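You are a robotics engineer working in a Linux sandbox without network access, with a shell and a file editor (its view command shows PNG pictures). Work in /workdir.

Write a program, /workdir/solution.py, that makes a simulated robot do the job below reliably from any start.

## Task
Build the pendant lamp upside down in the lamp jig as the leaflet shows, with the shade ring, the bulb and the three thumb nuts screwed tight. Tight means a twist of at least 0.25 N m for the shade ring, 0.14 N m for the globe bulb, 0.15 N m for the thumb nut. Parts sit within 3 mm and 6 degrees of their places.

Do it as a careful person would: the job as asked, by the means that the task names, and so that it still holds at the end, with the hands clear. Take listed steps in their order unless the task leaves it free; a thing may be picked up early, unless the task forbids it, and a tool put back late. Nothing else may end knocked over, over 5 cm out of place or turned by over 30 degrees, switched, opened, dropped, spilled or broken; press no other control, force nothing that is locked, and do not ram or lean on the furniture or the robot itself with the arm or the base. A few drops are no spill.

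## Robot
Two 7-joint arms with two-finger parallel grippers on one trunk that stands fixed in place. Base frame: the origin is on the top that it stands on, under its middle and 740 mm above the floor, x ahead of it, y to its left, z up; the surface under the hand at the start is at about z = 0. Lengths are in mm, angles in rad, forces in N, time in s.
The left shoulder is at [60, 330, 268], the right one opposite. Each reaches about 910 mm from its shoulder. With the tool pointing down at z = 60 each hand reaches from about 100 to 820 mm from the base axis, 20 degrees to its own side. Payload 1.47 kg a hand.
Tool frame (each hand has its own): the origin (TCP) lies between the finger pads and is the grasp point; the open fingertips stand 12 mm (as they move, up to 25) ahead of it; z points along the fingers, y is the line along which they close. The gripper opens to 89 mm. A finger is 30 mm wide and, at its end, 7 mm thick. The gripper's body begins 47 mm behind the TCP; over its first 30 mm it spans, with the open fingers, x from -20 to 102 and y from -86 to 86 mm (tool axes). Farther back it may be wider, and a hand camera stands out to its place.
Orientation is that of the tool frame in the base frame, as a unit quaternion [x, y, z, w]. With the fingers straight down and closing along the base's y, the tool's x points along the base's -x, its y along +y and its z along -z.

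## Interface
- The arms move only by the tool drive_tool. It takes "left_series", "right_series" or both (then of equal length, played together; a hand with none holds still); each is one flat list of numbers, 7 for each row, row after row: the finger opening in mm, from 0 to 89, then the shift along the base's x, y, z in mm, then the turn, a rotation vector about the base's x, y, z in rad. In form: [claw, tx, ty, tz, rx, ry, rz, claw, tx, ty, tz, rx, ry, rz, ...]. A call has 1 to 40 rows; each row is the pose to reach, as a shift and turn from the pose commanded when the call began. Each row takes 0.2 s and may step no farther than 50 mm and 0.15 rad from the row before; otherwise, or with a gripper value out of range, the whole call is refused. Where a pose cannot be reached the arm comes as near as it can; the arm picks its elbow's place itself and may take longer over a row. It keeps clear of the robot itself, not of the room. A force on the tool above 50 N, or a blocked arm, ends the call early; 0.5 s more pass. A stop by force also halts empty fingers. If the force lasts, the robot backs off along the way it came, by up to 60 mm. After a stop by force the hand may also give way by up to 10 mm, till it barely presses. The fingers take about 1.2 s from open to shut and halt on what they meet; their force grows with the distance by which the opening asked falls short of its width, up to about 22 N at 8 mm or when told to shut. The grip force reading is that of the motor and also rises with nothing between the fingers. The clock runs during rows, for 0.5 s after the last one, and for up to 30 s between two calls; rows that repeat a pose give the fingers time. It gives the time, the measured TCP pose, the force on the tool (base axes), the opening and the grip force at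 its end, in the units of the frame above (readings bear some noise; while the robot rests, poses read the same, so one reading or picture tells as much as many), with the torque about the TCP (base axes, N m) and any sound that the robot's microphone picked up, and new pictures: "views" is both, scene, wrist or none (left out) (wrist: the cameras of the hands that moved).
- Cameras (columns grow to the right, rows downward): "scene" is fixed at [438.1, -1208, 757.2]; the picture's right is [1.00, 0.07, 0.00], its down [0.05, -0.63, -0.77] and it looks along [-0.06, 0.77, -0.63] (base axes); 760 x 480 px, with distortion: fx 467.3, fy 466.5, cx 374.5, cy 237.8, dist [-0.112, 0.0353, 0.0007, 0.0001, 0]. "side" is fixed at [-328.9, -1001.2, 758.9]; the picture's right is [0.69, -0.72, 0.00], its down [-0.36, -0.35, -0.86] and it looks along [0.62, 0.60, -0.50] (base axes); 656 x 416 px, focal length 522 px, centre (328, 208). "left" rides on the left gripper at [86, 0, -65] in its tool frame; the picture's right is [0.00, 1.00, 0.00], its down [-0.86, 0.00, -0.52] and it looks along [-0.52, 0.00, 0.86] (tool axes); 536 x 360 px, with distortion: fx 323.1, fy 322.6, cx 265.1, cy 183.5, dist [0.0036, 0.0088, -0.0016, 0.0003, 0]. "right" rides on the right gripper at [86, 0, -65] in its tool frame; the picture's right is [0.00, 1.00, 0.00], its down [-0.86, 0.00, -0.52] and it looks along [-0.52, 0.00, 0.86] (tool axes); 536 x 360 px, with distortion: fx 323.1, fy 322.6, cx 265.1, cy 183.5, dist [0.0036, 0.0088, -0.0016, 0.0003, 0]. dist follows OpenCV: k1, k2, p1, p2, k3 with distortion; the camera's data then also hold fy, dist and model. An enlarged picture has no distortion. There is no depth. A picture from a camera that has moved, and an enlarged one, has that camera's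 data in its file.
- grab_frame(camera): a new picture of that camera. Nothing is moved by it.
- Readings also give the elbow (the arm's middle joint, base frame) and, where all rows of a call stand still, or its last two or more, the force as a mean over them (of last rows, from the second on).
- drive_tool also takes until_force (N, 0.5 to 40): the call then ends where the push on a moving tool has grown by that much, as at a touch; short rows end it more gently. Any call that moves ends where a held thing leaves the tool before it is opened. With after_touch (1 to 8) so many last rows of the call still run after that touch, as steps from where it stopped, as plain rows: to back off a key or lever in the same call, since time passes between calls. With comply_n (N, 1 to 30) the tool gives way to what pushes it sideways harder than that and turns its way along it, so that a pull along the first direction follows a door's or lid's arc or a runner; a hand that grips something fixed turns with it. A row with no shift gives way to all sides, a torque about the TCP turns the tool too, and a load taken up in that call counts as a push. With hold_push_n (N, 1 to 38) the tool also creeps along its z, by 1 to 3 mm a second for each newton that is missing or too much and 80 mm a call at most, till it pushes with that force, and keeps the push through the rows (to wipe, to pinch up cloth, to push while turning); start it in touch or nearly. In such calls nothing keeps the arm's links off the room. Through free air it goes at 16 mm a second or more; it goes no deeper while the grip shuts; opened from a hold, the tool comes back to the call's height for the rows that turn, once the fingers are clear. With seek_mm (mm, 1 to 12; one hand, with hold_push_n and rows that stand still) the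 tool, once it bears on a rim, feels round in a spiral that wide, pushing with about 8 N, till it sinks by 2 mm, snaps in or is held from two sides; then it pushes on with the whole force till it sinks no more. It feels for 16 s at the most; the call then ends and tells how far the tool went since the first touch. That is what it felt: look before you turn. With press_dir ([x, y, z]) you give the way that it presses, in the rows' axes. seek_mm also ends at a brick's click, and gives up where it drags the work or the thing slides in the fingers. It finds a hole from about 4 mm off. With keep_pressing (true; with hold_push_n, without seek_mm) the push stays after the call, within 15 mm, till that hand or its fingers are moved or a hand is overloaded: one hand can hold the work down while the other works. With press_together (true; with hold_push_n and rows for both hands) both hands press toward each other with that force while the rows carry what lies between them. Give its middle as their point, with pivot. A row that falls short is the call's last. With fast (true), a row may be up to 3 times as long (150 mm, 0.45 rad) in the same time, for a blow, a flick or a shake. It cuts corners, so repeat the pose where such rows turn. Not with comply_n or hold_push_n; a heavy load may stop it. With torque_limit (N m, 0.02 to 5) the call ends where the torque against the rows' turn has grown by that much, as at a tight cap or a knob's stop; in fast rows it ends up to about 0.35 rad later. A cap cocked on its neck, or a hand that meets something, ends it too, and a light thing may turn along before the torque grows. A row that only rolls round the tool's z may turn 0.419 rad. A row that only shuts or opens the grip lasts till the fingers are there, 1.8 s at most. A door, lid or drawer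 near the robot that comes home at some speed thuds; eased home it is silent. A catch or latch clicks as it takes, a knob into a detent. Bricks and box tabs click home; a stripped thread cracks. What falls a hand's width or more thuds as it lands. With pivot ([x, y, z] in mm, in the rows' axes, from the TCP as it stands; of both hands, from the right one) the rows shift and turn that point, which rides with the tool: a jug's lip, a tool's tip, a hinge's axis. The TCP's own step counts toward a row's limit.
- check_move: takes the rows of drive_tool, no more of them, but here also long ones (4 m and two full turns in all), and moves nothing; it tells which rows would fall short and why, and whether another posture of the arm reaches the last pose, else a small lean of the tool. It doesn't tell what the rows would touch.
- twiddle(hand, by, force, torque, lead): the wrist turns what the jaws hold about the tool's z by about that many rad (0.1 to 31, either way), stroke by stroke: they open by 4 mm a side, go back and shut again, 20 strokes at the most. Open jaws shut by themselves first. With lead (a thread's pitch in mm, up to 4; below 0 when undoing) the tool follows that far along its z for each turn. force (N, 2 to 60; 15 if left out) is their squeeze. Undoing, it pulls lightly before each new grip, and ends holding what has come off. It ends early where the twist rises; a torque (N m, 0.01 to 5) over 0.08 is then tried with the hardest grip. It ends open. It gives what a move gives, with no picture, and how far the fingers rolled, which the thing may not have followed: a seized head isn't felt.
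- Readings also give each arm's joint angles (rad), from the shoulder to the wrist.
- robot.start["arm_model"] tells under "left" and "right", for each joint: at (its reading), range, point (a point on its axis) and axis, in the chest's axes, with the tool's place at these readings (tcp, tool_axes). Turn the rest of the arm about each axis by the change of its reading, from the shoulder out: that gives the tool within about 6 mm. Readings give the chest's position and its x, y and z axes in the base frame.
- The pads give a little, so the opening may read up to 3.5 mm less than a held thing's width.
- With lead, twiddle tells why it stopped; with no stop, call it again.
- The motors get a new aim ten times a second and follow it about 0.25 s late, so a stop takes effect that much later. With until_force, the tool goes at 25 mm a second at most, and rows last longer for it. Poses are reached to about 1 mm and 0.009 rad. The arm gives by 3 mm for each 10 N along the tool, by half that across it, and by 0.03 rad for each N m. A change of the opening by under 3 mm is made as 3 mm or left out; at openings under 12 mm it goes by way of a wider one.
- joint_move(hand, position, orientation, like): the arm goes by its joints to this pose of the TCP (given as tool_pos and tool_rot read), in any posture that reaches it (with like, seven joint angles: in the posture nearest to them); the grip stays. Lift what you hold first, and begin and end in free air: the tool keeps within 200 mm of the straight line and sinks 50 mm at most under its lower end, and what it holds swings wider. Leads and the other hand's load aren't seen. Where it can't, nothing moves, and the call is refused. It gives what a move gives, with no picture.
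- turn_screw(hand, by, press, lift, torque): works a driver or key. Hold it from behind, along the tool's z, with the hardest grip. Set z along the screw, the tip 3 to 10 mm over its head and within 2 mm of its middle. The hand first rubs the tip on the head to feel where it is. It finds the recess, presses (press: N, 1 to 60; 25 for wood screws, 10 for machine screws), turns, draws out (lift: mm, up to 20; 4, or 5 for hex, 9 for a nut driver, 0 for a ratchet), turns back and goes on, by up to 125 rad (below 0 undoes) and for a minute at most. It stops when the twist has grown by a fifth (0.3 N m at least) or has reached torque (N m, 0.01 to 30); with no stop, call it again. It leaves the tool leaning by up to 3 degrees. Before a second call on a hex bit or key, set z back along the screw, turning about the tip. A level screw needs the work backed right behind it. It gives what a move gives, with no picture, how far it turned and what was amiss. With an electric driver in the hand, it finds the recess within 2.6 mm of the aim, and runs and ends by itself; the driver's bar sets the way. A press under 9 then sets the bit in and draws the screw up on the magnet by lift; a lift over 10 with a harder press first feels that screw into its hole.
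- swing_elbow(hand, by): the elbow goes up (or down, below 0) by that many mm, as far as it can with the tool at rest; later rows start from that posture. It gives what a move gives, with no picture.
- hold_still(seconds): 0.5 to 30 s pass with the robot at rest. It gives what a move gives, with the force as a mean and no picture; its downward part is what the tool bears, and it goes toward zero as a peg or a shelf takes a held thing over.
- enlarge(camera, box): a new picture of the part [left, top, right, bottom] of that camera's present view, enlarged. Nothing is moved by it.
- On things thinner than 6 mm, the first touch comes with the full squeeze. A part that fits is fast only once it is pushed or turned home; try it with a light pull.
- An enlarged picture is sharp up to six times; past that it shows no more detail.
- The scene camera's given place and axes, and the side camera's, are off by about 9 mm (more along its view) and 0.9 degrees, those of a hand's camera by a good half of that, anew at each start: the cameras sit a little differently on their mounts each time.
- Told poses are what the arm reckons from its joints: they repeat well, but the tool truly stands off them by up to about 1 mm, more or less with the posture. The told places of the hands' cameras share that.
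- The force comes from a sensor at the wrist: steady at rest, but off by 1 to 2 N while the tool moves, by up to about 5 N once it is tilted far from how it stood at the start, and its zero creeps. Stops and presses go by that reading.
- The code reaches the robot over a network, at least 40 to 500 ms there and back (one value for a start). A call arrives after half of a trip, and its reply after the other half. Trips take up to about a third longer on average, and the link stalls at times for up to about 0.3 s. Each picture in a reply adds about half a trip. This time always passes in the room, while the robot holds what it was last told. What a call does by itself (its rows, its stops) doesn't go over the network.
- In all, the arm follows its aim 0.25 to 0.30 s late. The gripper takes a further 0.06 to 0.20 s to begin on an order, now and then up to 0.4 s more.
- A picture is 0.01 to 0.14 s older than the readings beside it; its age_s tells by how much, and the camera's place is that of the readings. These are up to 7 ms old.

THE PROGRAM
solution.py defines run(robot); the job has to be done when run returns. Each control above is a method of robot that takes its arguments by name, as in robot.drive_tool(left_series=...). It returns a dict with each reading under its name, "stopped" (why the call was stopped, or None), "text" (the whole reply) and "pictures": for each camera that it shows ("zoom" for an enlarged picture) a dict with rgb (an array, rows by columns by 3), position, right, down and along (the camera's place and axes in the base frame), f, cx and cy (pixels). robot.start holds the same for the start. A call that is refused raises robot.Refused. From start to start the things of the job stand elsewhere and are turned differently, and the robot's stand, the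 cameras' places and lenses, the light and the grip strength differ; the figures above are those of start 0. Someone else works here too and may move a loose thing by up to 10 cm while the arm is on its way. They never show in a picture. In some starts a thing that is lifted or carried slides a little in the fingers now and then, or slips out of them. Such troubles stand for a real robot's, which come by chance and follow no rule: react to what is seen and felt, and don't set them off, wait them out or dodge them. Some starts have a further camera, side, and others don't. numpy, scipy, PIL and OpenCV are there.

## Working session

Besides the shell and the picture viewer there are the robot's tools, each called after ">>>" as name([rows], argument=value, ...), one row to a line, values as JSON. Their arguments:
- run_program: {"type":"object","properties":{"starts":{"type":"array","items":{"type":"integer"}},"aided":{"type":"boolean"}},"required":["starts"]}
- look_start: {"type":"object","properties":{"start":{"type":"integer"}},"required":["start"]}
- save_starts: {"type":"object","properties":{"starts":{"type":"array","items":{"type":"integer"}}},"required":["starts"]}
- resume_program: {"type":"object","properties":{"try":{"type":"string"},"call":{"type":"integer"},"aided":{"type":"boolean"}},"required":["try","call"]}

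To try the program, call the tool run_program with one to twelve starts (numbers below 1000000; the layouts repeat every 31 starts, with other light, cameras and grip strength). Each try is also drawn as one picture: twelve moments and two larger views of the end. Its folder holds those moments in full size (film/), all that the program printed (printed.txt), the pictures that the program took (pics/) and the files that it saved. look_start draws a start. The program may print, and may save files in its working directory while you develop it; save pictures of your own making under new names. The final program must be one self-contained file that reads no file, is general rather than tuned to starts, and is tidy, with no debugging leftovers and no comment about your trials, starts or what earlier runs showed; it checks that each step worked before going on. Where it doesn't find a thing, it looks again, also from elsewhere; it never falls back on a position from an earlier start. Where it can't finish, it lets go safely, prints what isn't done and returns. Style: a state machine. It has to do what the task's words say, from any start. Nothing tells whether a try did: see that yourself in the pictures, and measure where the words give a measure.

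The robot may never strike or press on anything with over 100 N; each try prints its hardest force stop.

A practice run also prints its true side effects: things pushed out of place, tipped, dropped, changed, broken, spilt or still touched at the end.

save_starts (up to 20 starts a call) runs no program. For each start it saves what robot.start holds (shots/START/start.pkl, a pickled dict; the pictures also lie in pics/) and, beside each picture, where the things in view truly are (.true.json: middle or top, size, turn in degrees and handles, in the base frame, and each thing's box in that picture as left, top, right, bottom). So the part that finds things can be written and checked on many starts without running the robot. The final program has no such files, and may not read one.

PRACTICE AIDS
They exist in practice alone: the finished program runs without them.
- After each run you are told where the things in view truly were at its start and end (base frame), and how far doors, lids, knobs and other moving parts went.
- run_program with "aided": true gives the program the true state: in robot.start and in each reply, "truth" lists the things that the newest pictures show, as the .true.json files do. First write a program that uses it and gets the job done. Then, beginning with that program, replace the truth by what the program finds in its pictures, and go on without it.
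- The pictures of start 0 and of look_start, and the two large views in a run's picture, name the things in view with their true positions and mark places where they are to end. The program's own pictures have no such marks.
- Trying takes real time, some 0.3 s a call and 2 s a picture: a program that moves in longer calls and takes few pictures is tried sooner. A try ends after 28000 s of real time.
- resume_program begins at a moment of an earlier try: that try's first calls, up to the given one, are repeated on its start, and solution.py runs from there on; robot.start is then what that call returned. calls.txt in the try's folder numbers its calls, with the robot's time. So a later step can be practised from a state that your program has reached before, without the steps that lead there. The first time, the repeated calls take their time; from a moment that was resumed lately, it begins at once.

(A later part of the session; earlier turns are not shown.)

```bash
cd /workdir && cat dev/src/10_geometry.py dev/src/15_shapes.py dev/src/20_picture.py
```

```text
from collections import Counter
from contextlib import contextmanager, suppress
from enum import Enum, auto
from functools import cache, cached_property
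from itertools import islice, product
from typing import NamedTuple

import cv2
import numpy as np
from scipy import ndimage
from scipy.optimize import least_squares
from scipy.spatial.transform import Rotation

cv2.setNumThreads(1)

# ---------------------------------------------------------------------------
# Geometry (mm, rad)
# ---------------------------------------------------------------------------

X, Y, Z = np.eye(3)
DOWN = np.diag([-1.0, 1.0, -1.0])


def unit(v):
    v = np.asarray(v, float)
    return v / np.maximum(np.linalg.norm(v, axis=-1, keepdims=True), 1e-12)


def turn(vector):
    return Rotation.from_rotvec(vector).as_matrix()


def turn_vector(matrix):
    return Rotation.from_matrix(matrix).as_rotvec()


def swing(a, b):
    """The smallest rotation that takes direction a to direction b."""
    return turn(unit(np.cross(a, b) + 1e-9 * X) * angle_between(a, b))


def angle_between(a, b):
    return float(np.arccos(np.clip(unit(a) @ unit(b), -1, 1)))


def wrap(angle, period=2 * np.pi):
    return (angle + period / 2) % period - period / 2


def heading(angle):
    angle = np.asarray(angle, float)
    return np.stack([np.cos(angle), np.sin(angle), 0 * angle], -1)


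def flat_distance(a, b):
    return float(np.hypot(a[0] - b[0], a[1] - b[1]))


class Pose:
    def __init__(self, p=(0, 0, 0), R=np.eye(3)):
        self.p, self.R = np.array(p, float), np.array(R, float)

    def __mul__(self, other):
        return Pose(self.R @ other.p + self.p, self.R @ other.R)

    def __call__(self, points):
        return np.asarray(points, float) @ self.R.T + self.p

    def inverse(self):
        return Pose(-self.R.T @ self.p, self.R.T)

    def shifted(self, by):
        return Pose(self.p + by, self.R)

    def turned(self, rotation, about=None):
        about = self.p if about is None else about
        return Pose(about + rotation @ (self.p - about), rotation @ self.R)

    @property
    def axis(self):
        return self.R[:, 2]

    @property
    def yaw(self):
        return float(np.arctan2(self.R[1, 0], self.R[0, 0]))

    @property
    def tilt(self):
        return angle_between(self.axis, Z)


def upright(p, yaw=0.0):
    return Pose(p, turn(Z * yaw))


def tool_down(p, yaw):
    return Pose(p, turn(Z * yaw) @ DOWN)


# ---------------------------------------------------------------------------
# Solids: each gives a signed distance and the edges that an eye may see
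# ---------------------------------------------------------------------------

NOTHING = np.zeros((0, 3))


def around(count):
    return np.linspace(0, 2 * np.pi, count, endpoint=False)


class Lathe:
    """A solid of revolution about z. Rims are (r, z) circles that show; walls are chains whose outlines show."""

    def __init__(self, profile, rims=(), walls=(), at=(0, 0, 0), opaque=True):
        profile, self.rims, self.at = np.array(profile, float), rims, np.array(at, float)
        self.walls = [pair for chain in walls for pair in zip(chain, chain[1:])]
        self.bulky, self.opaque, self.cell = True, opaque, 0.25
        self.low, self.high = np.array([0.0, profile[:, 1].min() - 4]), profile.max(0) + 4
        mask = np.zeros(np.ceil((self.high - self.low) / self.cell).astype(int)[::-1] + 1, np.uint8)
        cv2.fillPoly(mask, [np.round((profile - self.low) / self.cell * 16).astype(np.int32)], 1, shift=4)
        outside, inside = (cv2.distanceTransform(m, cv2.DIST_L2, 5) for m in (1 - mask, mask))
        self.grid = (outside - np.maximum(inside - 1, 0)) * self.cell
        spokes = heading(around(8 + int(self.high[0] / 8)))
        corners = cv2.approxPolyDP(cv2.convexHull(profile.astype(np.float32)), 1.5, True)[:, 0]
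        self.hull = np.vstack([r * spokes + z * Z for r, z in corners if r > 0.25 * (self.high[0] - 4)]) + self.at

    def distance(self, points):
        points = points - self.at
        rz = np.stack([np.hypot(points[..., 0], points[..., 1]), points[..., 2]], -1)
        near = np.clip(rz, self.low, self.high)
        index = np.round((near - self.low) / self.cell).astype(int)
        return self.grid[index[..., 1], index[..., 0]] + np.linalg.norm(rz - near, axis=-1)

    def edges(self, eye):
        eye = eye - self.at
        points, tangents = [NOTHING], [NOTHING]
        for r, z in self.rims:
            angles = around(int(np.clip(3 * r, 24, 120)))
            points.append(r * heading(angles) + z * Z)
            tangents.append(heading(angles + np.pi / 2))
        reach, bearing = np.hypot(eye[0], eye[1]), np.arctan2(eye[1], eye[0])
        for (r0, z0), (r1, z1) in self.walls:
            dr, dz = r1 - r0, z1 - z0
            cosine = (r0 + dr * (eye[2] - z0) / dz) / max(reach, 1e-6)
            if abs(cosine) < 1:
                count = max(1, int(np.hypot(dr, dz) / 1.5))
                t = (np.arange(count)[:, None] + 0.5) / count
                for out in heading(bearing + np.arccos(cosine) * np.array([1, -1])):
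                    points.append((r0 + t * dr) * out + (z0 + t * dz) * Z)
                    tangents.append(np.tile(unit(dr * out + dz * Z), (count, 1)))
        return np.vstack(points) + self.at, np.vstack(tangents)


class Ball:
    bulky = opaque = True

    def __init__(self, at, radius):
        self.at, self.radius = np.array(at, float), radius
        self.hull = self.at + radius * unit([d for d in np.array(list(np.ndindex(3, 3, 3))) - 1 if d.any()])

    def distance(self, points):
        return np.linalg.norm(points - self.at, axis=-1) - self.radius

    def edges(self, eye):
        sight, sine = unit(eye - self.at), self.radius / np.linalg.norm(eye - self.at)
        ring = heading(around(80)) @ swing(Z, sight).T
        return self.at + self.radius * (sine * sight + np.sqrt(1 - sine ** 2) * ring), np.cross(sight, ring)


class Slab:
    """A box; shows is 'all', 'top' (the edges of its upper face) or None. One that is not solid is a slot."""

    def __init__(self, low, high, shows=None, pose=Pose(), solid=True):
        self.low, self.high = np.minimum(low, high).astype(float), np.maximum(low, high).astype(float)
        self.shows, self.pose, self.bulky, self.opaque = shows, pose, solid, solid
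        self.hull = pose(self.low + (self.high - self.low) * np.array(list(np.ndindex(2, 2, 2))))

    def distance(self, points):
        d = np.abs((points - self.pose.p) @ self.pose.R - (self.low + self.high) / 2) - (self.high - self.low) / 2
        return np.linalg.norm(np.maximum(d, 0), axis=-1) + np.minimum(d.max(-1), 0)

    def edges(self, eye):
        points, tangents = [NOTHING], [NOTHING]
        size = self.high - self.low
        for axis in range(3) if self.shows else ():
            count = int(np.clip(size[axis] / 1.5, 2, 30))
            for corner in np.ndindex(2, 2, 2):
                if not corner[axis] and (self.shows == 'all' or corner[2]):
                    steps = np.outer((np.arange(count) + 0.75) / (count + 0.5), np.eye(3)[axis])
                    points.append(self.low + size * (corner + steps))
                    tangents.append(np.tile(np.eye(3)[axis], (count, 1)))
        return self.pose(np.vstack(points)), np.vstack(tangents) @ self.pose.R.T


class Plate:
    """A convex outline of (x, z) corners, that thick along y, with a round hole (z, radius) through it."""
    bulky = opaque = True

    def __init__(self, corners, thickness, hole):
        self.corners, self.half, self.hole = np.array(corners, float) @ [X, Z], thickness / 2, hole
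        self.ends = np.roll(self.corners, -1, 0)
        self.normals = unit(np.cross(Y, self.ends - self.corners))
        self.hull = np.vstack([self.corners + side * self.half * Y for side in (1, -1)])

    def distance(self, points):
        outline = (points @ self.normals.T - (self.corners * self.normals).sum(1)).max(-1)
        hole = self.hole[1] - np.hypot(points[..., 0], points[..., 2] - self.hole[0])
        return np.max([outline, hole, np.abs(points[..., 1]) - self.half], 0)

    def edges(self, eye):
        ring, lines = heading(around(30))[:, [0, 2, 1]], []
        faces = [side for side in (1, -1) if side * eye[1] - self.half > 0.04 * np.linalg.norm(eye)]
        points = [self.hole[1] * ring + self.hole[0] * Z + side * self.half * Y for side in faces]
        tangents = [np.cross(Y, ring)] * len(faces)
        for a, b, normal in zip(self.corners, self.ends, self.normals):
            facing = normal @ (eye - a) > 0
            lines += [(a + side * self.half * Y, b + side * self.half * Y) for side in (1, -1) if facing or side in faces]
            lines += [(end - self.half * Y, end + self.half * Y) for end in (a, b) if facing]
        for a, b in lines:
            count = int(np.linalg.norm(b - a) / 1.3)
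            points.append(np.linspace(a, b, count + 2)[1:-1])
            tangents.append(np.tile(unit(b - a), (count, 1)))
        return np.vstack(points), np.vstack(tangents)


class Wire:
    """A thin rod through these points; it shows, but hides nothing."""
    bulky = opaque = False
    hull = NOTHING

    def __init__(self, points, radius):
        self.points, self.tangents, self.radius = (points[1:] + points[:-1]) / 2, unit(np.diff(points, axis=0)), radius

    def edges(self, eye):
        aside = self.radius * unit(np.cross(self.tangents, eye - self.points))
        return np.vstack([self.points + aside, self.points - aside]), np.vstack([self.tangents] * 2)


class Shape:
    """Several solids; the hands keep off them by a further margin."""

    def __init__(self, *solids, margin=0.0):
        self.solids, self.margin = solids, margin
        self.hull = np.vstack([solid.hull for solid in solids])
        self.middle = (self.hull.min(0) + self.hull.max(0)) / 2
        self.extent = np.linalg.norm(self.hull - self.middle, axis=1).max() + 2
        self.large = self.extent > 100

    def distance(self, points, to_sight=False):
        return np.min([solid.distance(points) for solid in self.solids
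                       if (solid.opaque if to_sight else solid.bulky)], 0) - self.margin * (not to_sight)

    def edges(self, eye):
        points, tangents = zip(*(solid.edges(eye) for solid in self.solids))
        return np.vstack(points), np.vstack(tangents)


class Thing:
    def __init__(self, kind, pose, shape=None):
        self.kind, self.pose, self.shape = kind, pose, shape or SHAPES[kind]

    @property
    def middle(self):
        return self.pose(self.shape.middle)

    def distance(self, points, to_sight=False):
        return self.shape.distance((points - self.pose.p) @ self.pose.R, to_sight)


# ---------------------------------------------------------------------------
# The things on the bench; each frame sits on the axis, at the underside
# ---------------------------------------------------------------------------

def tube(inner, outer, height, bevel=0.8, foot=0.9, at=(0, 0, 0)):
    """Its outer wall begins at the height of the foot."""
    outside = [(outer, foot), (outer, height - bevel)]
    rims = outside + [(outer - bevel, height), (inner + bevel, height), (inner, height - bevel), (inner, min(foot, 2))]
    return Lathe([(inner + bevel, 0), (outer - foot, 0)] + rims, rims, [outside] * (height > 8), at)


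JIG_TOP, REST_TOP, TAB, SOCKET_TOP = 45.0, 15.0, 30.0, 102.0
SHADE_RIM, STUD_CIRCLE, STUD_TOP = 80.0, 110.0, 94.0
GLOBE, GLOBE_RADIUS = 60.0, 24.0
KNOB_FOOT, KNOB_TOP = 52.0, 69.0
STUDS = STUD_CIRCLE * heading(around(3))
LEAFLET_FACE = Pose(R=turn(Y * np.radians(35)))

BOWL = [(41 + 58.5 * np.sin(a), 80 - 80 * np.cos(a)) for a in np.linspace(0, 1.533, 16)]
NECK = [(4, 0), (10, 3.5), (13, 6.7), (13, 22), (13.3, 23), (14.1, 28), (15.8, 35), (18.8, 43), (21, 48)]
ARCH = np.linspace(0.14, np.pi / 2, 22)[:, None]

SHAPES = {
    'jig': Shape(Slab((-45, -40, 0), (45, 40, JIG_TOP), 'top'), Slab((-60, -11, 0), (60, 11, 6)),
                 Slab((-13.8, -3.7, 20), (13.8, 3.7, JIG_TOP), 'top', solid=False)),
    'block': Shape(Slab((-75, -35, 0), (75, 35, 38), 'top')),
    'rest': Shape(Slab((-37.5, -37.5, 0), (37.5, 37.5, 3), 'top'),
                  *(Slab((12 * side, -37.5, 0), (20 * side, 37.5, REST_TOP), 'top') for side in (1, -1))),
    'leaflet': Shape(Slab((0, -210, 0), (120, 210, 322), pose=LEAFLET_FACE),
                     *(Wire(LEAFLET_FACE(np.linspace(a, b, 40)), 0) for a, b in (
                         ((0, -210, 2), (0, 210, 2)), ((0, -210, 2), (0, -210, 200)), ((0, 210, 2), (0, 210, 200)))),
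                     margin=6),
    'socket': Shape(Lathe([(0, TAB), (23.6, TAB), (24.8, 31), (24.8, 34.7), (23.6, 36), (19.1, 36), (19.1, 99.7), (17.5, SOCKET_TOP),
                           (13.9, SOCKET_TOP), (13.9, 79.5), (0, 79.5)],
                          [(19, 99.6), (13.9, SOCKET_TOP), (13.9, 79.5), (5.1, 79.5), (24.8, 34.7), (24.8, 31), (19.1, 36), (23.6, TAB)],
                          [[(19.1, 37), (19.1, 81)], [(18.9, 84), (18.9, 99)]]),
                    Plate([(-13.05, TAB), (-13.05, 3.5), (-9.6, 0), (9.6, 0), (13.05, 3.5), (13.05, TAB)], 5.8, (13.4, 7.1))),
    'sleeve': Shape(tube(19.45, 27.05, 32, 0.6)),
    'collar': Shape(tube(19.5, 29, 12)),
    'washer': Shape(tube(19.4, 27.9, 3.6, 0.1, 1.8)),
    'ring': Shape(tube(19.3, 28.4, 14)),
    'nut': Shape(tube(3, 11.25, 16, foot=5.5)),
    'bulb': Shape(Ball((0, 0, GLOBE), GLOBE_RADIUS),
                  Lathe([(0, 0)] + NECK + [(0, 48)], [(13, 6.7), (13.3, 22.8)], [NECK])),
    'shade': Shape(Lathe([(19.7, 0)] + BOWL + [(120, 77), (120, 80), (98, 80)] + [(r - 1.5, z + 2 - z / 40) for r, z in BOWL[::-1]]
                         + [(19.7, 2)], [(98, 80), (120, 80), (19.7, 2)], [BOWL]),
                   *(Lathe([(0, 80), (3, 80), (3, 93), (2, STUD_TOP), (0, STUD_TOP)], [(2.8, 93.3)], [[(3, 81), (3, 93)]], at)
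                     for at in STUDS)),
    'stud': Shape(Lathe([(0, 0), (11, 0), (11, 3), (3, 3), (3, 13), (2, 14), (0, 14)],
                        [(11, 2.5), (2.8, 13.3), (2, 14)], [[(3, 4), (3, 13)]])),
    'guard': Shape(Lathe([(0, 46), (60, 36), (92, 0), (100, 0), (90, 26), (62, 44), (0, 55)], opaque=False),
                   Lathe([(0, KNOB_FOOT), (12, KNOB_FOOT), (12, 68), (11, KNOB_TOP), (0, KNOB_TOP)],
                         [(12, 68), (11, KNOB_TOP)], [[(12, 55), (12, 68)]]),
                   Lathe([(96.4, 2), (98.2, 0.2), (100, 2), (98.2, 3.8)]),
                   Wire(98.2 * heading(np.linspace(0, 2 * np.pi, 91)) + 2 * Z, 1.95),
                   *(Wire(98.2 * np.sin(ARCH) * heading(a + np.pi / 6) + (2 + 50 * np.cos(ARCH)) * Z, 1.45) for a in around(6)),
                   *(tube(3.6, 11, 3, 0.7, 0.7, at) for at in STUDS)),
}


# ---------------------------------------------------------------------------
# Pictures and the fitting of edges
# ---------------------------------------------------------------------------

PITCH = np.radians(31.15)
NOMINAL_MOUNT = Pose((86.25, 0, -64.6), [[0, -np.cos(PITCH), -np.sin(PITCH)], [1, 0, 0],
                                         [0, -np.sin(PITCH), np.cos(PITCH)]])


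def ramp(value, low, high):
    return np.clip((value - low) / (high - low), 0, 1)


class Picture:
    """A picture from a hand's camera, freed of its distortion; the eye tells the mount and the table's tones."""

    def __init__(self, data, tool_place, opening, eye):
        self.matrix = np.array([[data['f'], 0, data['cx']], [0, data.get('fy', data['f']), data['cy']], [0, 0, 1]], float)
        rgb = np.ascontiguousarray(np.asarray(data['rgb'])[..., :3])
        self.size = np.array(rgb.shape[1::-1])
        maps = cv2.initUndistortRectifyMap(self.matrix, np.array(data.get('dist', np.zeros(5)), float), None, self.matrix,
                                           rgb.shape[1::-1], cv2.CV_32FC1)
        self.rgb = cv2.remap(rgb, *maps, cv2.INTER_CUBIC, borderMode=cv2.BORDER_REPLICATE)
        axes = turn(turn_vector(np.column_stack([data['right'], data['down'], data['along']])))
        self.tool, self.opening, self.eye = Pose(tool_place, axes @ NOMINAL_MOUNT.R.T), opening, eye
        self.fingers = Thing('fingers', self.tool, Shape(*finger_solids(opening)))

    @cached_property
    def camera(self):
        return self.tool * self.eye.mount

    def project(self, points, camera=None):
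        camera = camera or self.camera
        v = (np.asarray(points, float) - camera.p) @ camera.R @ self.matrix.T
        return np.clip(v[..., :2] / np.maximum(v[..., 2:], 1e-3), -9999, 9999)

    def contains(self, uv, border=2):
        return np.all((uv >= border) & (uv <= self.size - 1 - border), -1)

    @cached_property
    def tones(self):
        """Brightness and two colour contrasts, on a logarithmic scale."""
        r, g, b = np.log(cv2.GaussianBlur(self.rgb.astype(np.float32), (0, 0), 0.6) + 14).transpose(2, 0, 1)
        return np.dstack([(r + g + b) / 3, 1.2 * (r - g), 0.6 * (r + g) - 1.2 * b])

    @cached_property
    def colours(self):
        """How far each pixel is of each colour, as against the table top."""
        light, red, yellow = (self.tones - self.eye.table).transpose(2, 0, 1)
        grey, gold = ramp(-red - yellow, 0.12, 0.28), ramp(yellow, 0.14, 0.32) * ramp(-red, -0.35, -0.2)
        return {'white': grey * ramp(light, -0.25, 0.15), 'black': grey * ramp(-light, 0.05, 0.3), 'gold': gold,
                'red': ramp(red, 0.2, 0.45), 'wood': (1 - grey) * (1 - gold) * ramp(light, -0.1, 0.3)}

    def outline(self, points):
        """1 within the outline of the convex body with these corners."""
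        corners = cv2.convexHull(np.round(self.project(points) * 8).astype(np.int32))
        return cv2.fillConvexPoly(np.zeros(self.rgb.shape[:2], np.float32), corners, 1, shift=3)

    @cached_property
    def unhidden(self):
        """1 where the fingers leave the view free."""
        hidden = np.max([self.outline(self.tool(solid.hull)) for solid in self.fingers.shape.solids], 0)
        return cv2.erode(1 - hidden, np.ones((7, 7)))

    def sees(self, points, things):
        """Which points lie in the picture and are hidden neither by these things nor by the fingers."""
        seen = self.contains(self.project(points), 4) & ((points - self.camera.p) @ self.camera.axis > 20)
        rays = unit(self.camera.p - points)
        for thing in [*things, self.fingers]:
            along = ((thing.middle - points) * rays).sum(1)
            half = thing.shape.extent ** 2 - ((thing.middle - points) ** 2).sum(1) + along ** 2
            half = np.sqrt(np.maximum(half, 0))
            t, end = np.maximum(along - half, 0.8), np.minimum(along + half, np.linalg.norm(self.camera.p - points, axis=1))
            slack = 1.0 if thing is self.fingers else -0.3
            for _ in range(60):
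                live = np.flatnonzero(seen & (t < end))
                if not len(live):
                    break
                free = thing.distance(points[live] + t[live, None] * rays[live], True) - slack
                seen[live[free < 0]] = False
                t[live] += np.maximum(free, 1.0)
        return seen


def sample(image, uv):
    uv = np.asarray(uv, np.float32)
    return cv2.remap(image, uv[..., 0], uv[..., 1], cv2.INTER_LINEAR, borderMode=cv2.BORDER_REPLICATE)


class Freedom:
    """The ways in which a pose is in doubt: spreads of shifts (mm) and turns (rad) in the axes of a frame."""

    def __init__(self, frame, shifts, turns=(0, 0, 0)):
        spreads = np.array([*shifts, *turns], float)
        self.pivot = frame.p
        self.twists = (np.kron(np.eye(2), frame.R.T) * spreads[:, None])[spreads > 0]

    def moved(self, pose, amounts):
        twist = amounts @ self.twists
        return pose.turned(turn(twist[3:]), self.pivot).shifted(twist[:3])


STEP = 0.5


def edge_evidence(picture, thing, poses, others, reach):
    """For each visible edge point of the thing at poses[0]: how much the picture looks like an edge at offsets
    across it, and by how many pixels each of the further poses moves it."""
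    local, tangents = thing.shape.edges(poses[0].inverse()(picture.camera.p))
    seen = picture.sees(poses[0](local), [Thing(thing.kind, poses[0], thing.shape), *others])
    offsets = np.arange(-reach - 1, reach + 1.1, STEP)
    if not seen.any():
        return np.zeros((0, len(offsets) - 4)), np.zeros((0, len(poses) - 1))
    local, tangents = local[seen], tangents[seen]
    uv = picture.project(poses[0](local))
    along = unit(picture.project(poses[0](local + 0.1 * tangents)) - uv)
    across = along[:, ::-1] * (1, -1)
    lines = uv[:, None] + offsets[:, None] * across[:, None]
    tones = sum(sample(picture.tones, lines + k * along[:, None]) for k in (-1.2, 0, 1.2)) / 3
    slope = np.linalg.norm(tones[:, 3:-1] - tones[:, 1:-3], axis=-1)
    evidence = slope / (ndimage.maximum_filter1d(slope, 9, axis=1) + 0.06)
    moves = [((picture.project(pose(local)) - uv) * across).sum(1) for pose in poses[1:]]
    return evidence ** 2, np.column_stack(moves)


def fit(thing, pictures, freedom, others=()):
    """The pose within the freedom at which the thing's edges show best, how well they do, and how many were seen."""
    count = len(freedom.twists)
    amounts, spread = np.zeros(count), np.eye(count)
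    random = np.random.default_rng(0)
    others = [other for other in others if other is not thing]
    for reach in (40, 8, 4):
        poses = [freedom.moved(thing.pose, amounts + 0.02 * way) for way in np.vstack([np.zeros(count), np.eye(count)])]
        evidence, moves = (np.vstack(part) for part in zip(*(edge_evidence(p, thing, poses, others, reach) for p in pictures)))
        if len(evidence) < 12:
            return thing.pose, 0.0, len(evidence)
        moves, rows, centre = moves / 0.02, np.arange(len(evidence)), amounts
        mean_square = moves.T @ moves / len(moves)
        for width in {40: (16, 9, 5, 3), 8: (2.5, 1.4, 0.8), 4: (0.6, 0.3, 0.15)}[reach]:
            spread = np.linalg.cholesky(np.linalg.inv(mean_square / width ** 2 + np.eye(count) * max(0.5, 2 / width)))
            widest = np.sqrt(np.diag(spread.T @ mean_square @ spread)).max()
            smooth = ndimage.gaussian_filter1d(evidence, max(0.3, 0.1 * widest * min(count, 4) ** 0.5) / STEP, axis=1)
            smooth /= np.sqrt(np.maximum(smooth.max(1, keepdims=True), 0.3))
            tries = amounts + np.vstack([np.zeros(count), random.standard_normal((250 * count, count)) @ spread.T])
            index = np.clip(((tries - centre) @ moves.T + reach) / STEP, 0, evidence.shape[1] - 1.001)
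            low = index.astype(int)
            scores = (smooth[rows, low] * (1 + low - index) + smooth[rows, low + 1] * (index - low)).mean(1)
            scores -= 0.5 * (tries ** 2).sum(1) / (1.5 * len(rows) + 60)
            amounts = tries[np.argsort(-scores)[:1 if width > 1 else 6]].mean(0)
    index = np.round(((amounts - centre) @ moves.T + reach) / STEP).astype(int).clip(0, evidence.shape[1] - 1)
    return freedom.moved(thing.pose, amounts), float(ndimage.maximum_filter1d(evidence, 3, axis=1)[rows, index].mean()), len(rows)
```

```bash
cd /workdir && cat dev/src/25_mount.py dev/src/30_finding.py dev/src/40_chain.py dev/src/45_bench.py
```

```text
# ---------------------------------------------------------------------------
# Where a hand's camera truly sits, from the outline of its own fingers
# ---------------------------------------------------------------------------

FINGER_LINES = [((15.5, 2.8, 10.37), (15.5, 6.3, 10.37), 5, Z), ((15.5, 7.31, 8.37), (15.5, 7.31, -2.63), 14, Y),
                ((7.68, 14.14, -9), (7.68, 14.14, -26), 28, Y), ((12, -0.06, 10.97), (-11, -0.06, 10.97), 20, Z),
                ((-14.54, -0.06, 6), (-14.54, -0.06, -18), 28, -X)]


def camera_mount(pictures):
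    """The camera's pose in the tool frame, from several pictures taken with the fingers wide open."""
    lens, rows = pictures[0], []
    for side, (start, end, count, outward) in product((1, -1), FINGER_LINES):
        line = np.linspace(start, end, count) + Y * lens.opening / 2
        rows += [np.array([point, unit(line[-1] - line[0]), outward]) * (1, side, 1) for point in line]
    points, tangents, outwards = np.transpose(rows, (1, 0, 2))
    grey = cv2.GaussianBlur(np.mean([p.rgb.mean(2) for p in pictures], 0).astype(np.float32), (0, 0), 0.7)

    def mount(x):
        return Pose(NOMINAL_MOUNT.p + 5 * x[:3], turn(0.008 * x[3:6]) @ NOMINAL_MOUNT.R)

    def pixels(x, places=points):
        return lens.project(places, mount(x))

    def normals(x):
        across = unit(pixels(x, points + 0.1 * tangents) - pixels(x))[:, ::-1] * (1, -1)
        return across * np.sign((across * (pixels(x, points + 0.1 * outwards) - pixels(x))).sum(1, keepdims=True))

    def slopes(x, reach):
        offsets = np.arange(-reach, reach + 0.01, 0.25)
        lines = pixels(x)[:, None] + offsets[:, None] * normals(x)[:, None]
        return offsets, np.gradient(sample(grey, lines), axis=1) * lens.contains(lines, 3)

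    x, random = np.zeros(7), np.random.default_rng(0)
    for blur, spread in ((10, 2.0), (7, 1.2), (5, 0.8), (3, 0.4), (2, 0.2)):
        moves = np.array([pixels(x + way) - pixels(x) for way in np.eye(7)])
        tries = spread * random.standard_normal((4000, 7)) * (1, 1, 1.5, 0.5, 0.5, 0.5, 0)
        uv, across = pixels(x) + np.tensordot(tries, moves, 1), blur * normals(x)
        shades = cv2.GaussianBlur(np.log(grey + 14), (0, 0), blur / 2)
        contrast = (sample(shades, uv + across) - sample(shades, uv - across)).sum(1)
        x = x + tries[np.argsort(-contrast)[:8]].mean(0)
    for reach in (6, 4, 3, 3):
        offsets, slope = slopes(x, reach)
        weights = np.maximum(slope - 0.6 * slope.max(1, keepdims=True), 0) + 1e-9
        across, clear = normals(x), (slope.max(1) > 0.8) & lens.contains(pixels(x), 5)
        found = pixels(x) + across * (weights @ offsets / weights.sum(1))[:, None]
        x = least_squares(lambda x: np.append((((pixels(x) - found) * across).sum(1) + 0.3 * x[6])[clear] / 0.2, x),
                          x, loss='soft_l1').x
    return mount(x)


class Eye:
    """What is known of a hand's camera."""

    def __init__(self):
        self.mount, self.table = NOMINAL_MOUNT, None

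    def calibrate(self, pictures):
        self.mount = camera_mount(pictures)
        self.table = np.median(np.vstack([p.tones[p.unhidden > 0][::11] for p in pictures]), 0)


# ---------------------------------------------------------------------------
# Finding things: patches of colour in a plan view, then a fit of the edges
# ---------------------------------------------------------------------------

FAINT_FIT, GOOD_FIT, FAIR_FIT, SURE_FIT = 0.2, 0.3, 0.36, 0.5


def resting(kind, degrees=0, height=0):
    """The pose of a thing that rests on a level surface, leaning toward x by this much."""
    pose = Pose(R=turn(Y * np.radians(degrees)))
    hull = pose(SHAPES[kind].hull)
    return pose.shifted((height - hull[:, 2].min()) * Z - pose(SHAPES[kind].middle) * (degrees > 0) * (X + Y))


class Looks:
    """Patches are (colour, point on the thing, radius); rests are the poses in which the thing may be met."""

    def __init__(self, patches, rests, period=0.0, first_yaw=0.0):
        self.patches, self.rests, self.period, self.first_yaw = patches, rests, period, first_yaw


def tube_looks(kind, colour, *more_rests):
    height = SHAPES[kind].hull[:, 2].max()
    return Looks([(colour, (0, 0, height), 60)], [resting(kind), *more_rests])


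LYING = {'socket': 95, 'bulb': 79}
LOOKS = {
    'leaflet': Looks([('white', (0, y, 6), 60) for y in (-200, -70, 70, 200)], [Pose()], 1.2, -0.6),
    'shade': Looks([('black', (0, 0, 79.5), 140)] + [('gold', stud + 88 * Z, 12) for stud in STUDS], [Pose()], 2 * np.pi / 3),
    'guard': Looks([('gold', (0, 0, KNOB_TOP), 25)] + [('gold', eye + 3 * Z, 25) for eye in STUDS], [Pose()], 2 * np.pi / 3),
    'block': Looks([('wood', (0, 0, 38), 100)], [Pose()], np.pi),
    'jig': Looks([('wood', (0, 0, JIG_TOP), 80)], [Pose()], np.pi),
    'bulb': Looks([('white', (0, 0, GLOBE), 32), ('white', (0, 0, 25), 22)], [resting('bulb', LYING['bulb'])]),
    'sleeve': tube_looks('sleeve', 'black'),
    'collar': tube_looks('collar', 'gold'),
    'ring': tube_looks('ring', 'white'),
    'socket': Looks([('white', (0, 0, 92), 27), ('white', (0, 0, 58), 27), ('black', (0, 0, 33), 32), ('black', (0, 0, 14), 22)],
                    [Pose(), *(resting('socket', degrees) for degrees in (LYING['socket'], 60, 47))]),
    'washer': tube_looks('washer', 'red', resting('washer', 0, REST_TOP)),
    'rest': Looks([('wood', (0, 0, 3), 70), ('wood', (0, 0, REST_TOP), 70)], [Pose()], np.pi),
    'nut': tube_looks('nut', 'gold'),
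}


class PlanView:
    """Several pictures laid over each other on level planes."""
    CELL = 2.0

    def __init__(self, pictures, low, high):
        self.pictures, self.low, self.layers = pictures, np.array([*low[:2], 0.0]), {}
        xs, ys = (np.arange(low[k], high[k], self.CELL) for k in (0, 1))
        self.points = np.stack(np.broadcast_arrays(xs[None], ys[:, None], 0.0), -1)
        self.weights = [(np.linalg.norm(self.points - p.camera.p, axis=-1) / 400).astype(np.float32) ** -4
                        * ((self.points - p.camera.p) @ p.camera.axis > 30) for p in pictures]

    def layer(self, colour, level):
        if (colour, level) not in self.layers:
            total, weight = 0, 0.002
            for picture, trust in zip(self.pictures, self.weights):
                plane = np.column_stack([X * self.CELL, Y * self.CELL, self.low + level * Z - picture.camera.p])
                both = np.dstack([picture.colours[colour] * picture.unhidden, picture.unhidden]).astype(np.float32)
                both = cv2.warpPerspective(both, picture.matrix @ picture.camera.R.T @ plane, trust.shape[::-1],
                                           flags=cv2.INTER_LINEAR | cv2.WARP_INVERSE_MAP)
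                total, weight = total + both[..., 0] * trust, weight + both[..., 1] * trust
            self.layers[colour, level] = np.float32((total + 0.001 * (colour == 'wood')) / weight)
        return self.layers[colour, level]

    def match(self, thing, patches):
        """For each place: by how much the colours inside the thing's outline exceed those just outside it."""
        reach = max(np.linalg.norm(thing.pose(point)[:2]) + radius for _, point, radius in patches)
        steps = np.arange(-int(reach / self.CELL), int(reach / self.CELL) + 1) * self.CELL
        grid, kernels = np.stack(np.broadcast_arrays(steps[None], steps[:, None], 0.0), -1), {}
        for colour, point, radius in patches:
            centre = thing.pose(point)
            near = np.linalg.norm(grid - centre * (X + Y), axis=-1) < radius
            distance = np.min([thing.distance(grid[near] + (centre[2] + up) * Z, True) for up in (-1, 8, 16, 22)], 0)
            inside, outside = (distance < 0.3) & (distance > -14), (distance > 2) & (distance < 9)
            kernel = kernels.setdefault((colour, round(centre[2])), np.zeros(near.shape, np.float32))
            kernel[near] += (inside / max(inside.sum(), 1) - outside / max(outside.sum(), 1)) / len(patches)
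        return sum(cv2.filter2D(self.layer(*key), -1, kernel) for key, kernel in kernels.items())

    def candidates(self, kind, rest, allowed):
        """(score, pose) of the best matches for the thing resting in this way."""
        looks = LOOKS[kind]
        period = 2 * np.pi if rest.tilt > 0.1 else looks.period
        reach = np.linalg.norm(rest(SHAPES[kind].hull)[:, :2], axis=1).max()
        yaws = looks.first_yaw + around(int(1 + period * reach / 8)) * period / (2 * np.pi)
        scores = np.array([self.match(Thing(kind, upright((0, 0, 0), yaw) * rest), looks.patches) for yaw in yaws])
        best = scores.max(0) * allowed
        peaks = np.argwhere((best == ndimage.maximum_filter(best, 9)) & (best > 0.12))
        found = [(best[i, j], upright(self.points[i, j], yaws[scores[:, i, j].argmax()]) * rest) for i, j in peaks]
        return sorted(found, key=lambda pair: -pair[0])


def resting_freedom(thing, shift=4.0):
    """How a thing on the table may stand otherwise than was thought."""
    if thing.pose.tilt > 0.3 and thing.kind != 'shade':
        frame = upright(thing.middle, np.arctan2(thing.pose.axis[1], thing.pose.axis[0]))
        return Freedom(frame, (shift, shift, 1.0), (0, 0.07 if thing.pose.tilt < 1.25 else 0.01, 0.1))
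    return Freedom(thing.pose, (shift, shift, 0.5), (0, 0, 6 / thing.shape.extent * bool(LOOKS[thing.kind].period)))


def best_views(thing, pictures, others, count=3):
    hull = thing.pose(thing.shape.hull[::max(1, len(thing.shape.hull) // 24)])
    hull[:, 2] = np.maximum(hull[:, 2], 2)
    worth = [p.sees(hull, others).mean() / np.linalg.norm(p.camera.p - thing.middle) for p in pictures]
    return [pictures[k] for k in np.argsort(worth)[::-1][:count] if worth[k] > 0]


def turn_tab(socket, pictures, others):
    """Turns the socket about its axis to where the edges of its tab show best."""
    body, tab = (Shape(solid) for solid in socket.shape.solids)
    others = [Thing('body', socket.pose, body), *others]
    tabs = [Thing('tab', socket.pose * upright((0, 0, 0), yaw), tab) for yaw in around(10) / 2]
    fits = [fit(tab, pictures, Freedom(tab.pose, (0.4, 0.4, 0.4), (0, 0, 0.14)), others) for tab in tabs]
    socket.pose = Pose(socket.pose.p, max(fits, key=lambda found: (found[1] - 0.2) * found[2])[0].R)


def turn_studs(shade, picture):
    """Turns the shade about its axis to where its studs cover the most gold, if any shows."""
    poses = [shade.pose * upright((0, 0, 0), yaw) for yaw in np.linspace(-np.pi / 3, np.pi / 3, 150, endpoint=False)]
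    uv = picture.project([pose(np.vstack([STUDS + z * Z for z in (84, 88, 92)])) for pose in poses])
    gold = ndimage.gaussian_filter1d((sample(picture.colours['gold'], uv) * picture.contains(uv)).sum(1), 1, mode='wrap')
    if gold.max() > 1.5:
        shade.pose = poses[gold.argmax()]


def fit_resting(thing, pictures, others, shift=4.0):
    """Fits a thing on the table to the pictures that show it best; gives how well its edges show there."""
    pictures = best_views(thing, pictures, others)
    if not pictures:
        return 0.0
    thing.pose, quality, count = fit(thing, pictures, resting_freedom(thing, shift), others)
    if thing.kind == 'socket' and quality > GOOD_FIT - 0.03:
        turn_tab(thing, pictures, others)
        thing.pose, quality, count = fit(thing, pictures, resting_freedom(thing, 1.5), others)
    return quality * min(1.0, count / 100)


def find(kind, view, allowed, others):
    """The thing of this kind that shows best in the view, apart from the others, and how well it does."""
    rivals = [other for other in others if {kind, other.kind} != {'washer', 'rest'}]

    def apart(thing):
        core = np.array([thing.middle, thing.middle * (X + Y) + 2 * Z])
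        return all(other.distance(core).min() > 7 for other in rivals)

    best, best_worth = (None, 0.0), 0.6
    for rest in LOOKS[kind].rests:
        matches = ((score, Thing(kind, pose)) for score, pose in view.candidates(kind, rest, allowed))
        for score, thing in islice((match for match in matches if apart(match[1])), 8):
            if score + 0.6 < best_worth:
                break
            quality = fit_resting(thing, view.pictures, others)
            if quality > GOOD_FIT and score + quality > best_worth:
                best, best_worth = (thing, quality), score + quality
    return best


# ---------------------------------------------------------------------------
# Kinematics and the bulk of an arm
# ---------------------------------------------------------------------------

WIDE = 88.8
LINK_BALLS = 10


def tip_reach(opening):
    """How far the fingertips stand ahead of the TCP; the fingers ride on 55 mm links."""
    return 11.0 + np.sqrt(55.0 ** 2 - (35.5 - (WIDE - opening) / 2) ** 2) - 42.0


def finger_solids(opening):
    half, tip = opening / 2, tip_reach(opening)
    return [Slab((-15.5, side * half, tip - back), (15.5, side * (half + thick), tip - front))
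            for side in (1, -1) for thick, front, back in ((7.3, 0, 16), (13, 16, 40), (30, 40, 75))]


@cache
def hand_balls(opening):
    """Balls (x, y, z, radius) in the tool frame that fill the fingers, the body and the camera."""
    half, tip = opening / 2, tip_reach(opening)
    balls = [(x, side * (half + out), tip - back, radius) for side in (1, -1)
             for out, back, radius, span in ((3.6, 3.6, 3.7, 12.5), (3.6, 10, 3.7, 12.5), (6, 20, 6.5, 9.5),
                                             (6, 32, 7, 9), (11, 46, 10, 8), (26, 61, 13, 6))
             for x in np.linspace(-span, span, 5 if radius < 5 else 3)]
    balls += [(x, side * (half + out), tip - 0.5, 0) for x, side, out in product((-15, 15), (1, -1), (0, 6.5))]
    balls += [(0, y, -68, 21) for y in (-30, 0, 30)] + [(0, y, -95, 30) for y in (-28, 28)]
    balls += [(0, 0, -125, 43), (0, 0, -165, 46), (55, 0, -100, 10), (72, 0, -88, 10), (-43, 0, -92, 19)]
    balls += [(x, y, z, 13) for y in (-9, 9) for x, z in ((86, -67), (93, -80))]
    return np.array(balls, float)


class Chain:
    """Kinematics of one arm; every method takes a batch of joint vectors."""

    def __init__(self, model, chest):
        self.limits = np.array(model['range'])
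        self.zero = np.array(model['at'])
        self.axes = unit(np.array(model['axis']) @ chest.R.T)
        self.points = chest(model['point'])
        self.tcp = chest(model['tcp'])
        self.tool = turn(turn_vector(chest.R @ np.array(model['tool_axes']).T))
        self.crosses = [np.cross(axis, np.eye(3)).T for axis in self.axes]
        self.shoulder = self.points[1]

    def forward(self, q):
        """Tool places, tool axes, joint places and joint axes."""
        q = np.atleast_2d(q) - self.zero
        R, shift = np.tile(np.eye(3), (len(q), 1, 1)), np.zeros((len(q), 3))
        points, axes = [], []
        for i, cross in enumerate(self.crosses):
            points.append(R @ self.points[i] + shift)
            axes.append(R @ self.axes[i])
            angle = q[:, i, None, None]
            R = R @ (np.eye(3) + np.sin(angle) * cross + (1 - np.cos(angle)) * (cross @ cross))
            shift = points[-1] - R @ self.points[i]
        return R @ self.tcp + shift, R @ self.tool, np.stack(points, 1), np.stack(axes, 1)

    def solve(self, q, p, R, free, roll=True, rounds=30):
        """Least joint motion toward the poses; gives the joints and which of them arrived."""
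        q = np.array(q, float)
        for _ in range(rounds):
            place, frame, points, axes = self.forward(q)
            if roll:
                spin, spins = turn_vector(R @ frame.transpose(0, 2, 1)), axes
            else:
                along = frame[:, :, 2]
                spin = np.cross(along, R[..., 2])
                spins = axes - along[:, None] * (axes * along[:, None]).sum(-1, keepdims=True)
            error = np.hstack([p - place, 300 * spin])
            miss = np.linalg.norm(error, axis=1)
            if miss.max() < 0.05:
                break
            J = np.concatenate([np.cross(axes, place[:, None] - points), 300 * spins], 2)[:, free]
            normal = J @ J.transpose(0, 2, 1) + 40 * np.eye(len(free))
            step = np.linalg.solve(normal, J @ error[..., None])[..., 0]
            q[:, free] += step / np.maximum(1, np.abs(step).max(1, keepdims=True) / 0.5)
        return q, (miss < 0.5) & ((frame[:, :, 2] * R[..., 2]).sum(-1) > 0)

    def postures(self, p, R):
        """Postures over a range of elbow swings that point the tool as asked, its roll aside."""
        sense = self.axes[0, 2]
        bearing = np.arctan2(p[1] - self.shoulder[1], p[0] - self.shoulder[0])
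        bends = (0.0,) if R[2, 2] < -0.95 else (0.0, 1.3, -1.3)
        seeds = [(sense * bearing - 0.8 * swivel, -0.2, swivel, 2.0, bend, 1.3, 0.0)
                 for swivel in np.linspace(-1.25, 1.25, 11) for bend in bends]
        q, arrived = self.solve(seeds, p, R, [0, 1, 3, 4, 5], roll=False)
        q[:, [0, 4]] = wrap(q[:, [0, 4]])
        q = q[arrived & (self.slack(q)[:, :6].min(1) > 0.06) & (q[:, 1] > -1.0)]
        return q[np.unique(np.round(q, 1), axis=0, return_index=True)[1]]

    def rolled(self, q, R):
        """The same postures with the last joint set so that the tool has the axes R."""
        _, frame, _, axes = self.forward(q)
        q = q.copy()
        sine = (np.cross(frame[:, :, 0], R[:, 0]) * axes[:, 6]).sum(1)
        q[:, 6] = wrap(q[:, 6] + np.arctan2(sine, frame[:, :, 0] @ R[:, 0]))
        return q

    def slack(self, q):
        return np.minimum(q - self.limits[:, 0], self.limits[:, 1] - q)

    def link_balls(self, q):
        """Centres (posture, ball, 3) and radii of balls that fill the links."""
        place, frame, points, axes = self.forward(q)
        shoulder, elbow, wrist = points[:, 1], points[:, 3], points[:, 4]
        forearm = axes[:, 4] * np.sign(((wrist - elbow) * axes[:, 4]).sum(1, keepdims=True))
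        centres = [shoulder + (points[:, 2] - shoulder) * t for t in (0.35, 0.7)] + [elbow]
        centres += [wrist - forearm * back for back in (320, 240, 160, 80, 0)]
        centres += [place - frame[:, :, 2] * back for back in (247, 200)]
        return np.stack(centres, 1), np.array([75, 70, 85, 70, 55, 55, 60, 70, 62, 50], float)


# ---------------------------------------------------------------------------
# The bench, as far as it is known
# ---------------------------------------------------------------------------

def mast_distance(points):
    foot = np.hypot(np.maximum(np.hypot(points[..., 0], points[..., 1]) - 65, 0), np.maximum(points[..., 2] - 140, 0))
    return np.minimum(foot, np.hypot(points[..., 0] + 20, points[..., 1]) - 35)


def column_distance(points, shoulder):
    return np.hypot(np.hypot(points[..., 0] - shoulder[0], points[..., 1] - shoulder[1]),
                    np.maximum(points[..., 2] - shoulder[2], 0)) - np.where(points[..., 2] > 140, 122, 70)


class Bench:
    """The things that have been seen, and bounds within which the room is known to be free."""

    def __init__(self):
        self.things, self.shoulders = [], []
        self.left_bound, self.front_bound = 520.0, 650.0

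    def all(self, kind):
        return [thing for thing in self.things if thing.kind == kind]

    def one(self, kind):
        return next(iter(self.all(kind)), None)

    def besides(self, *things):
        return [thing for thing in self.things if thing not in things]

    def add(self, thing):
        self.things.append(thing)
        self.left_bound = max(self.left_bound, thing.middle[1] + 190)
        if thing.kind == 'leaflet':
            self.front_bound = thing.pose.p[0] + 200

    def distance(self, points, ignore=(), most=130.0):
        """Distance to the nearest thing, up to this much."""
        flat = points.reshape(-1, 3)
        distance, low, high = np.full(len(flat), most), flat.min(0), flat.max(0)
        for thing in self.besides(*ignore):
            middle, reach = thing.middle, thing.shape.extent + most
            if np.linalg.norm(middle - np.clip(middle, low, high)) < reach:
                near = np.flatnonzero((flat - middle) ** 2 @ np.ones(3) < reach ** 2)
                distance[near] = np.minimum(distance[near], thing.distance(flat[near]))
        return distance.reshape(points.shape[:-1])

    def wall_distance(self, points):
        return np.minimum(self.left_bound - points[..., 1], self.front_bound - points[..., 0])

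    def open_top(self, points):
        """Which points of the table top are taken neither by the robot nor by the leaflet."""
        free = np.min([mast_distance(points), *(column_distance(points, shoulder) for shoulder in self.shoulders)], 0) > 10
        for leaflet in self.all('leaflet'):
            ahead, aside, _ = np.moveaxis(leaflet.pose.inverse()(points), -1, 0)
            free &= ahead < np.where(np.abs(aside) < 215, 30, 150)
        return free


@contextmanager
def imagining(poses):
    """Lets things have other poses for a while."""
    real = {thing: thing.pose for thing in poses}
    try:
        for thing, pose in poses.items():
            thing.pose = pose
        yield
    finally:
        for thing, pose in real.items():
            thing.pose = pose
```

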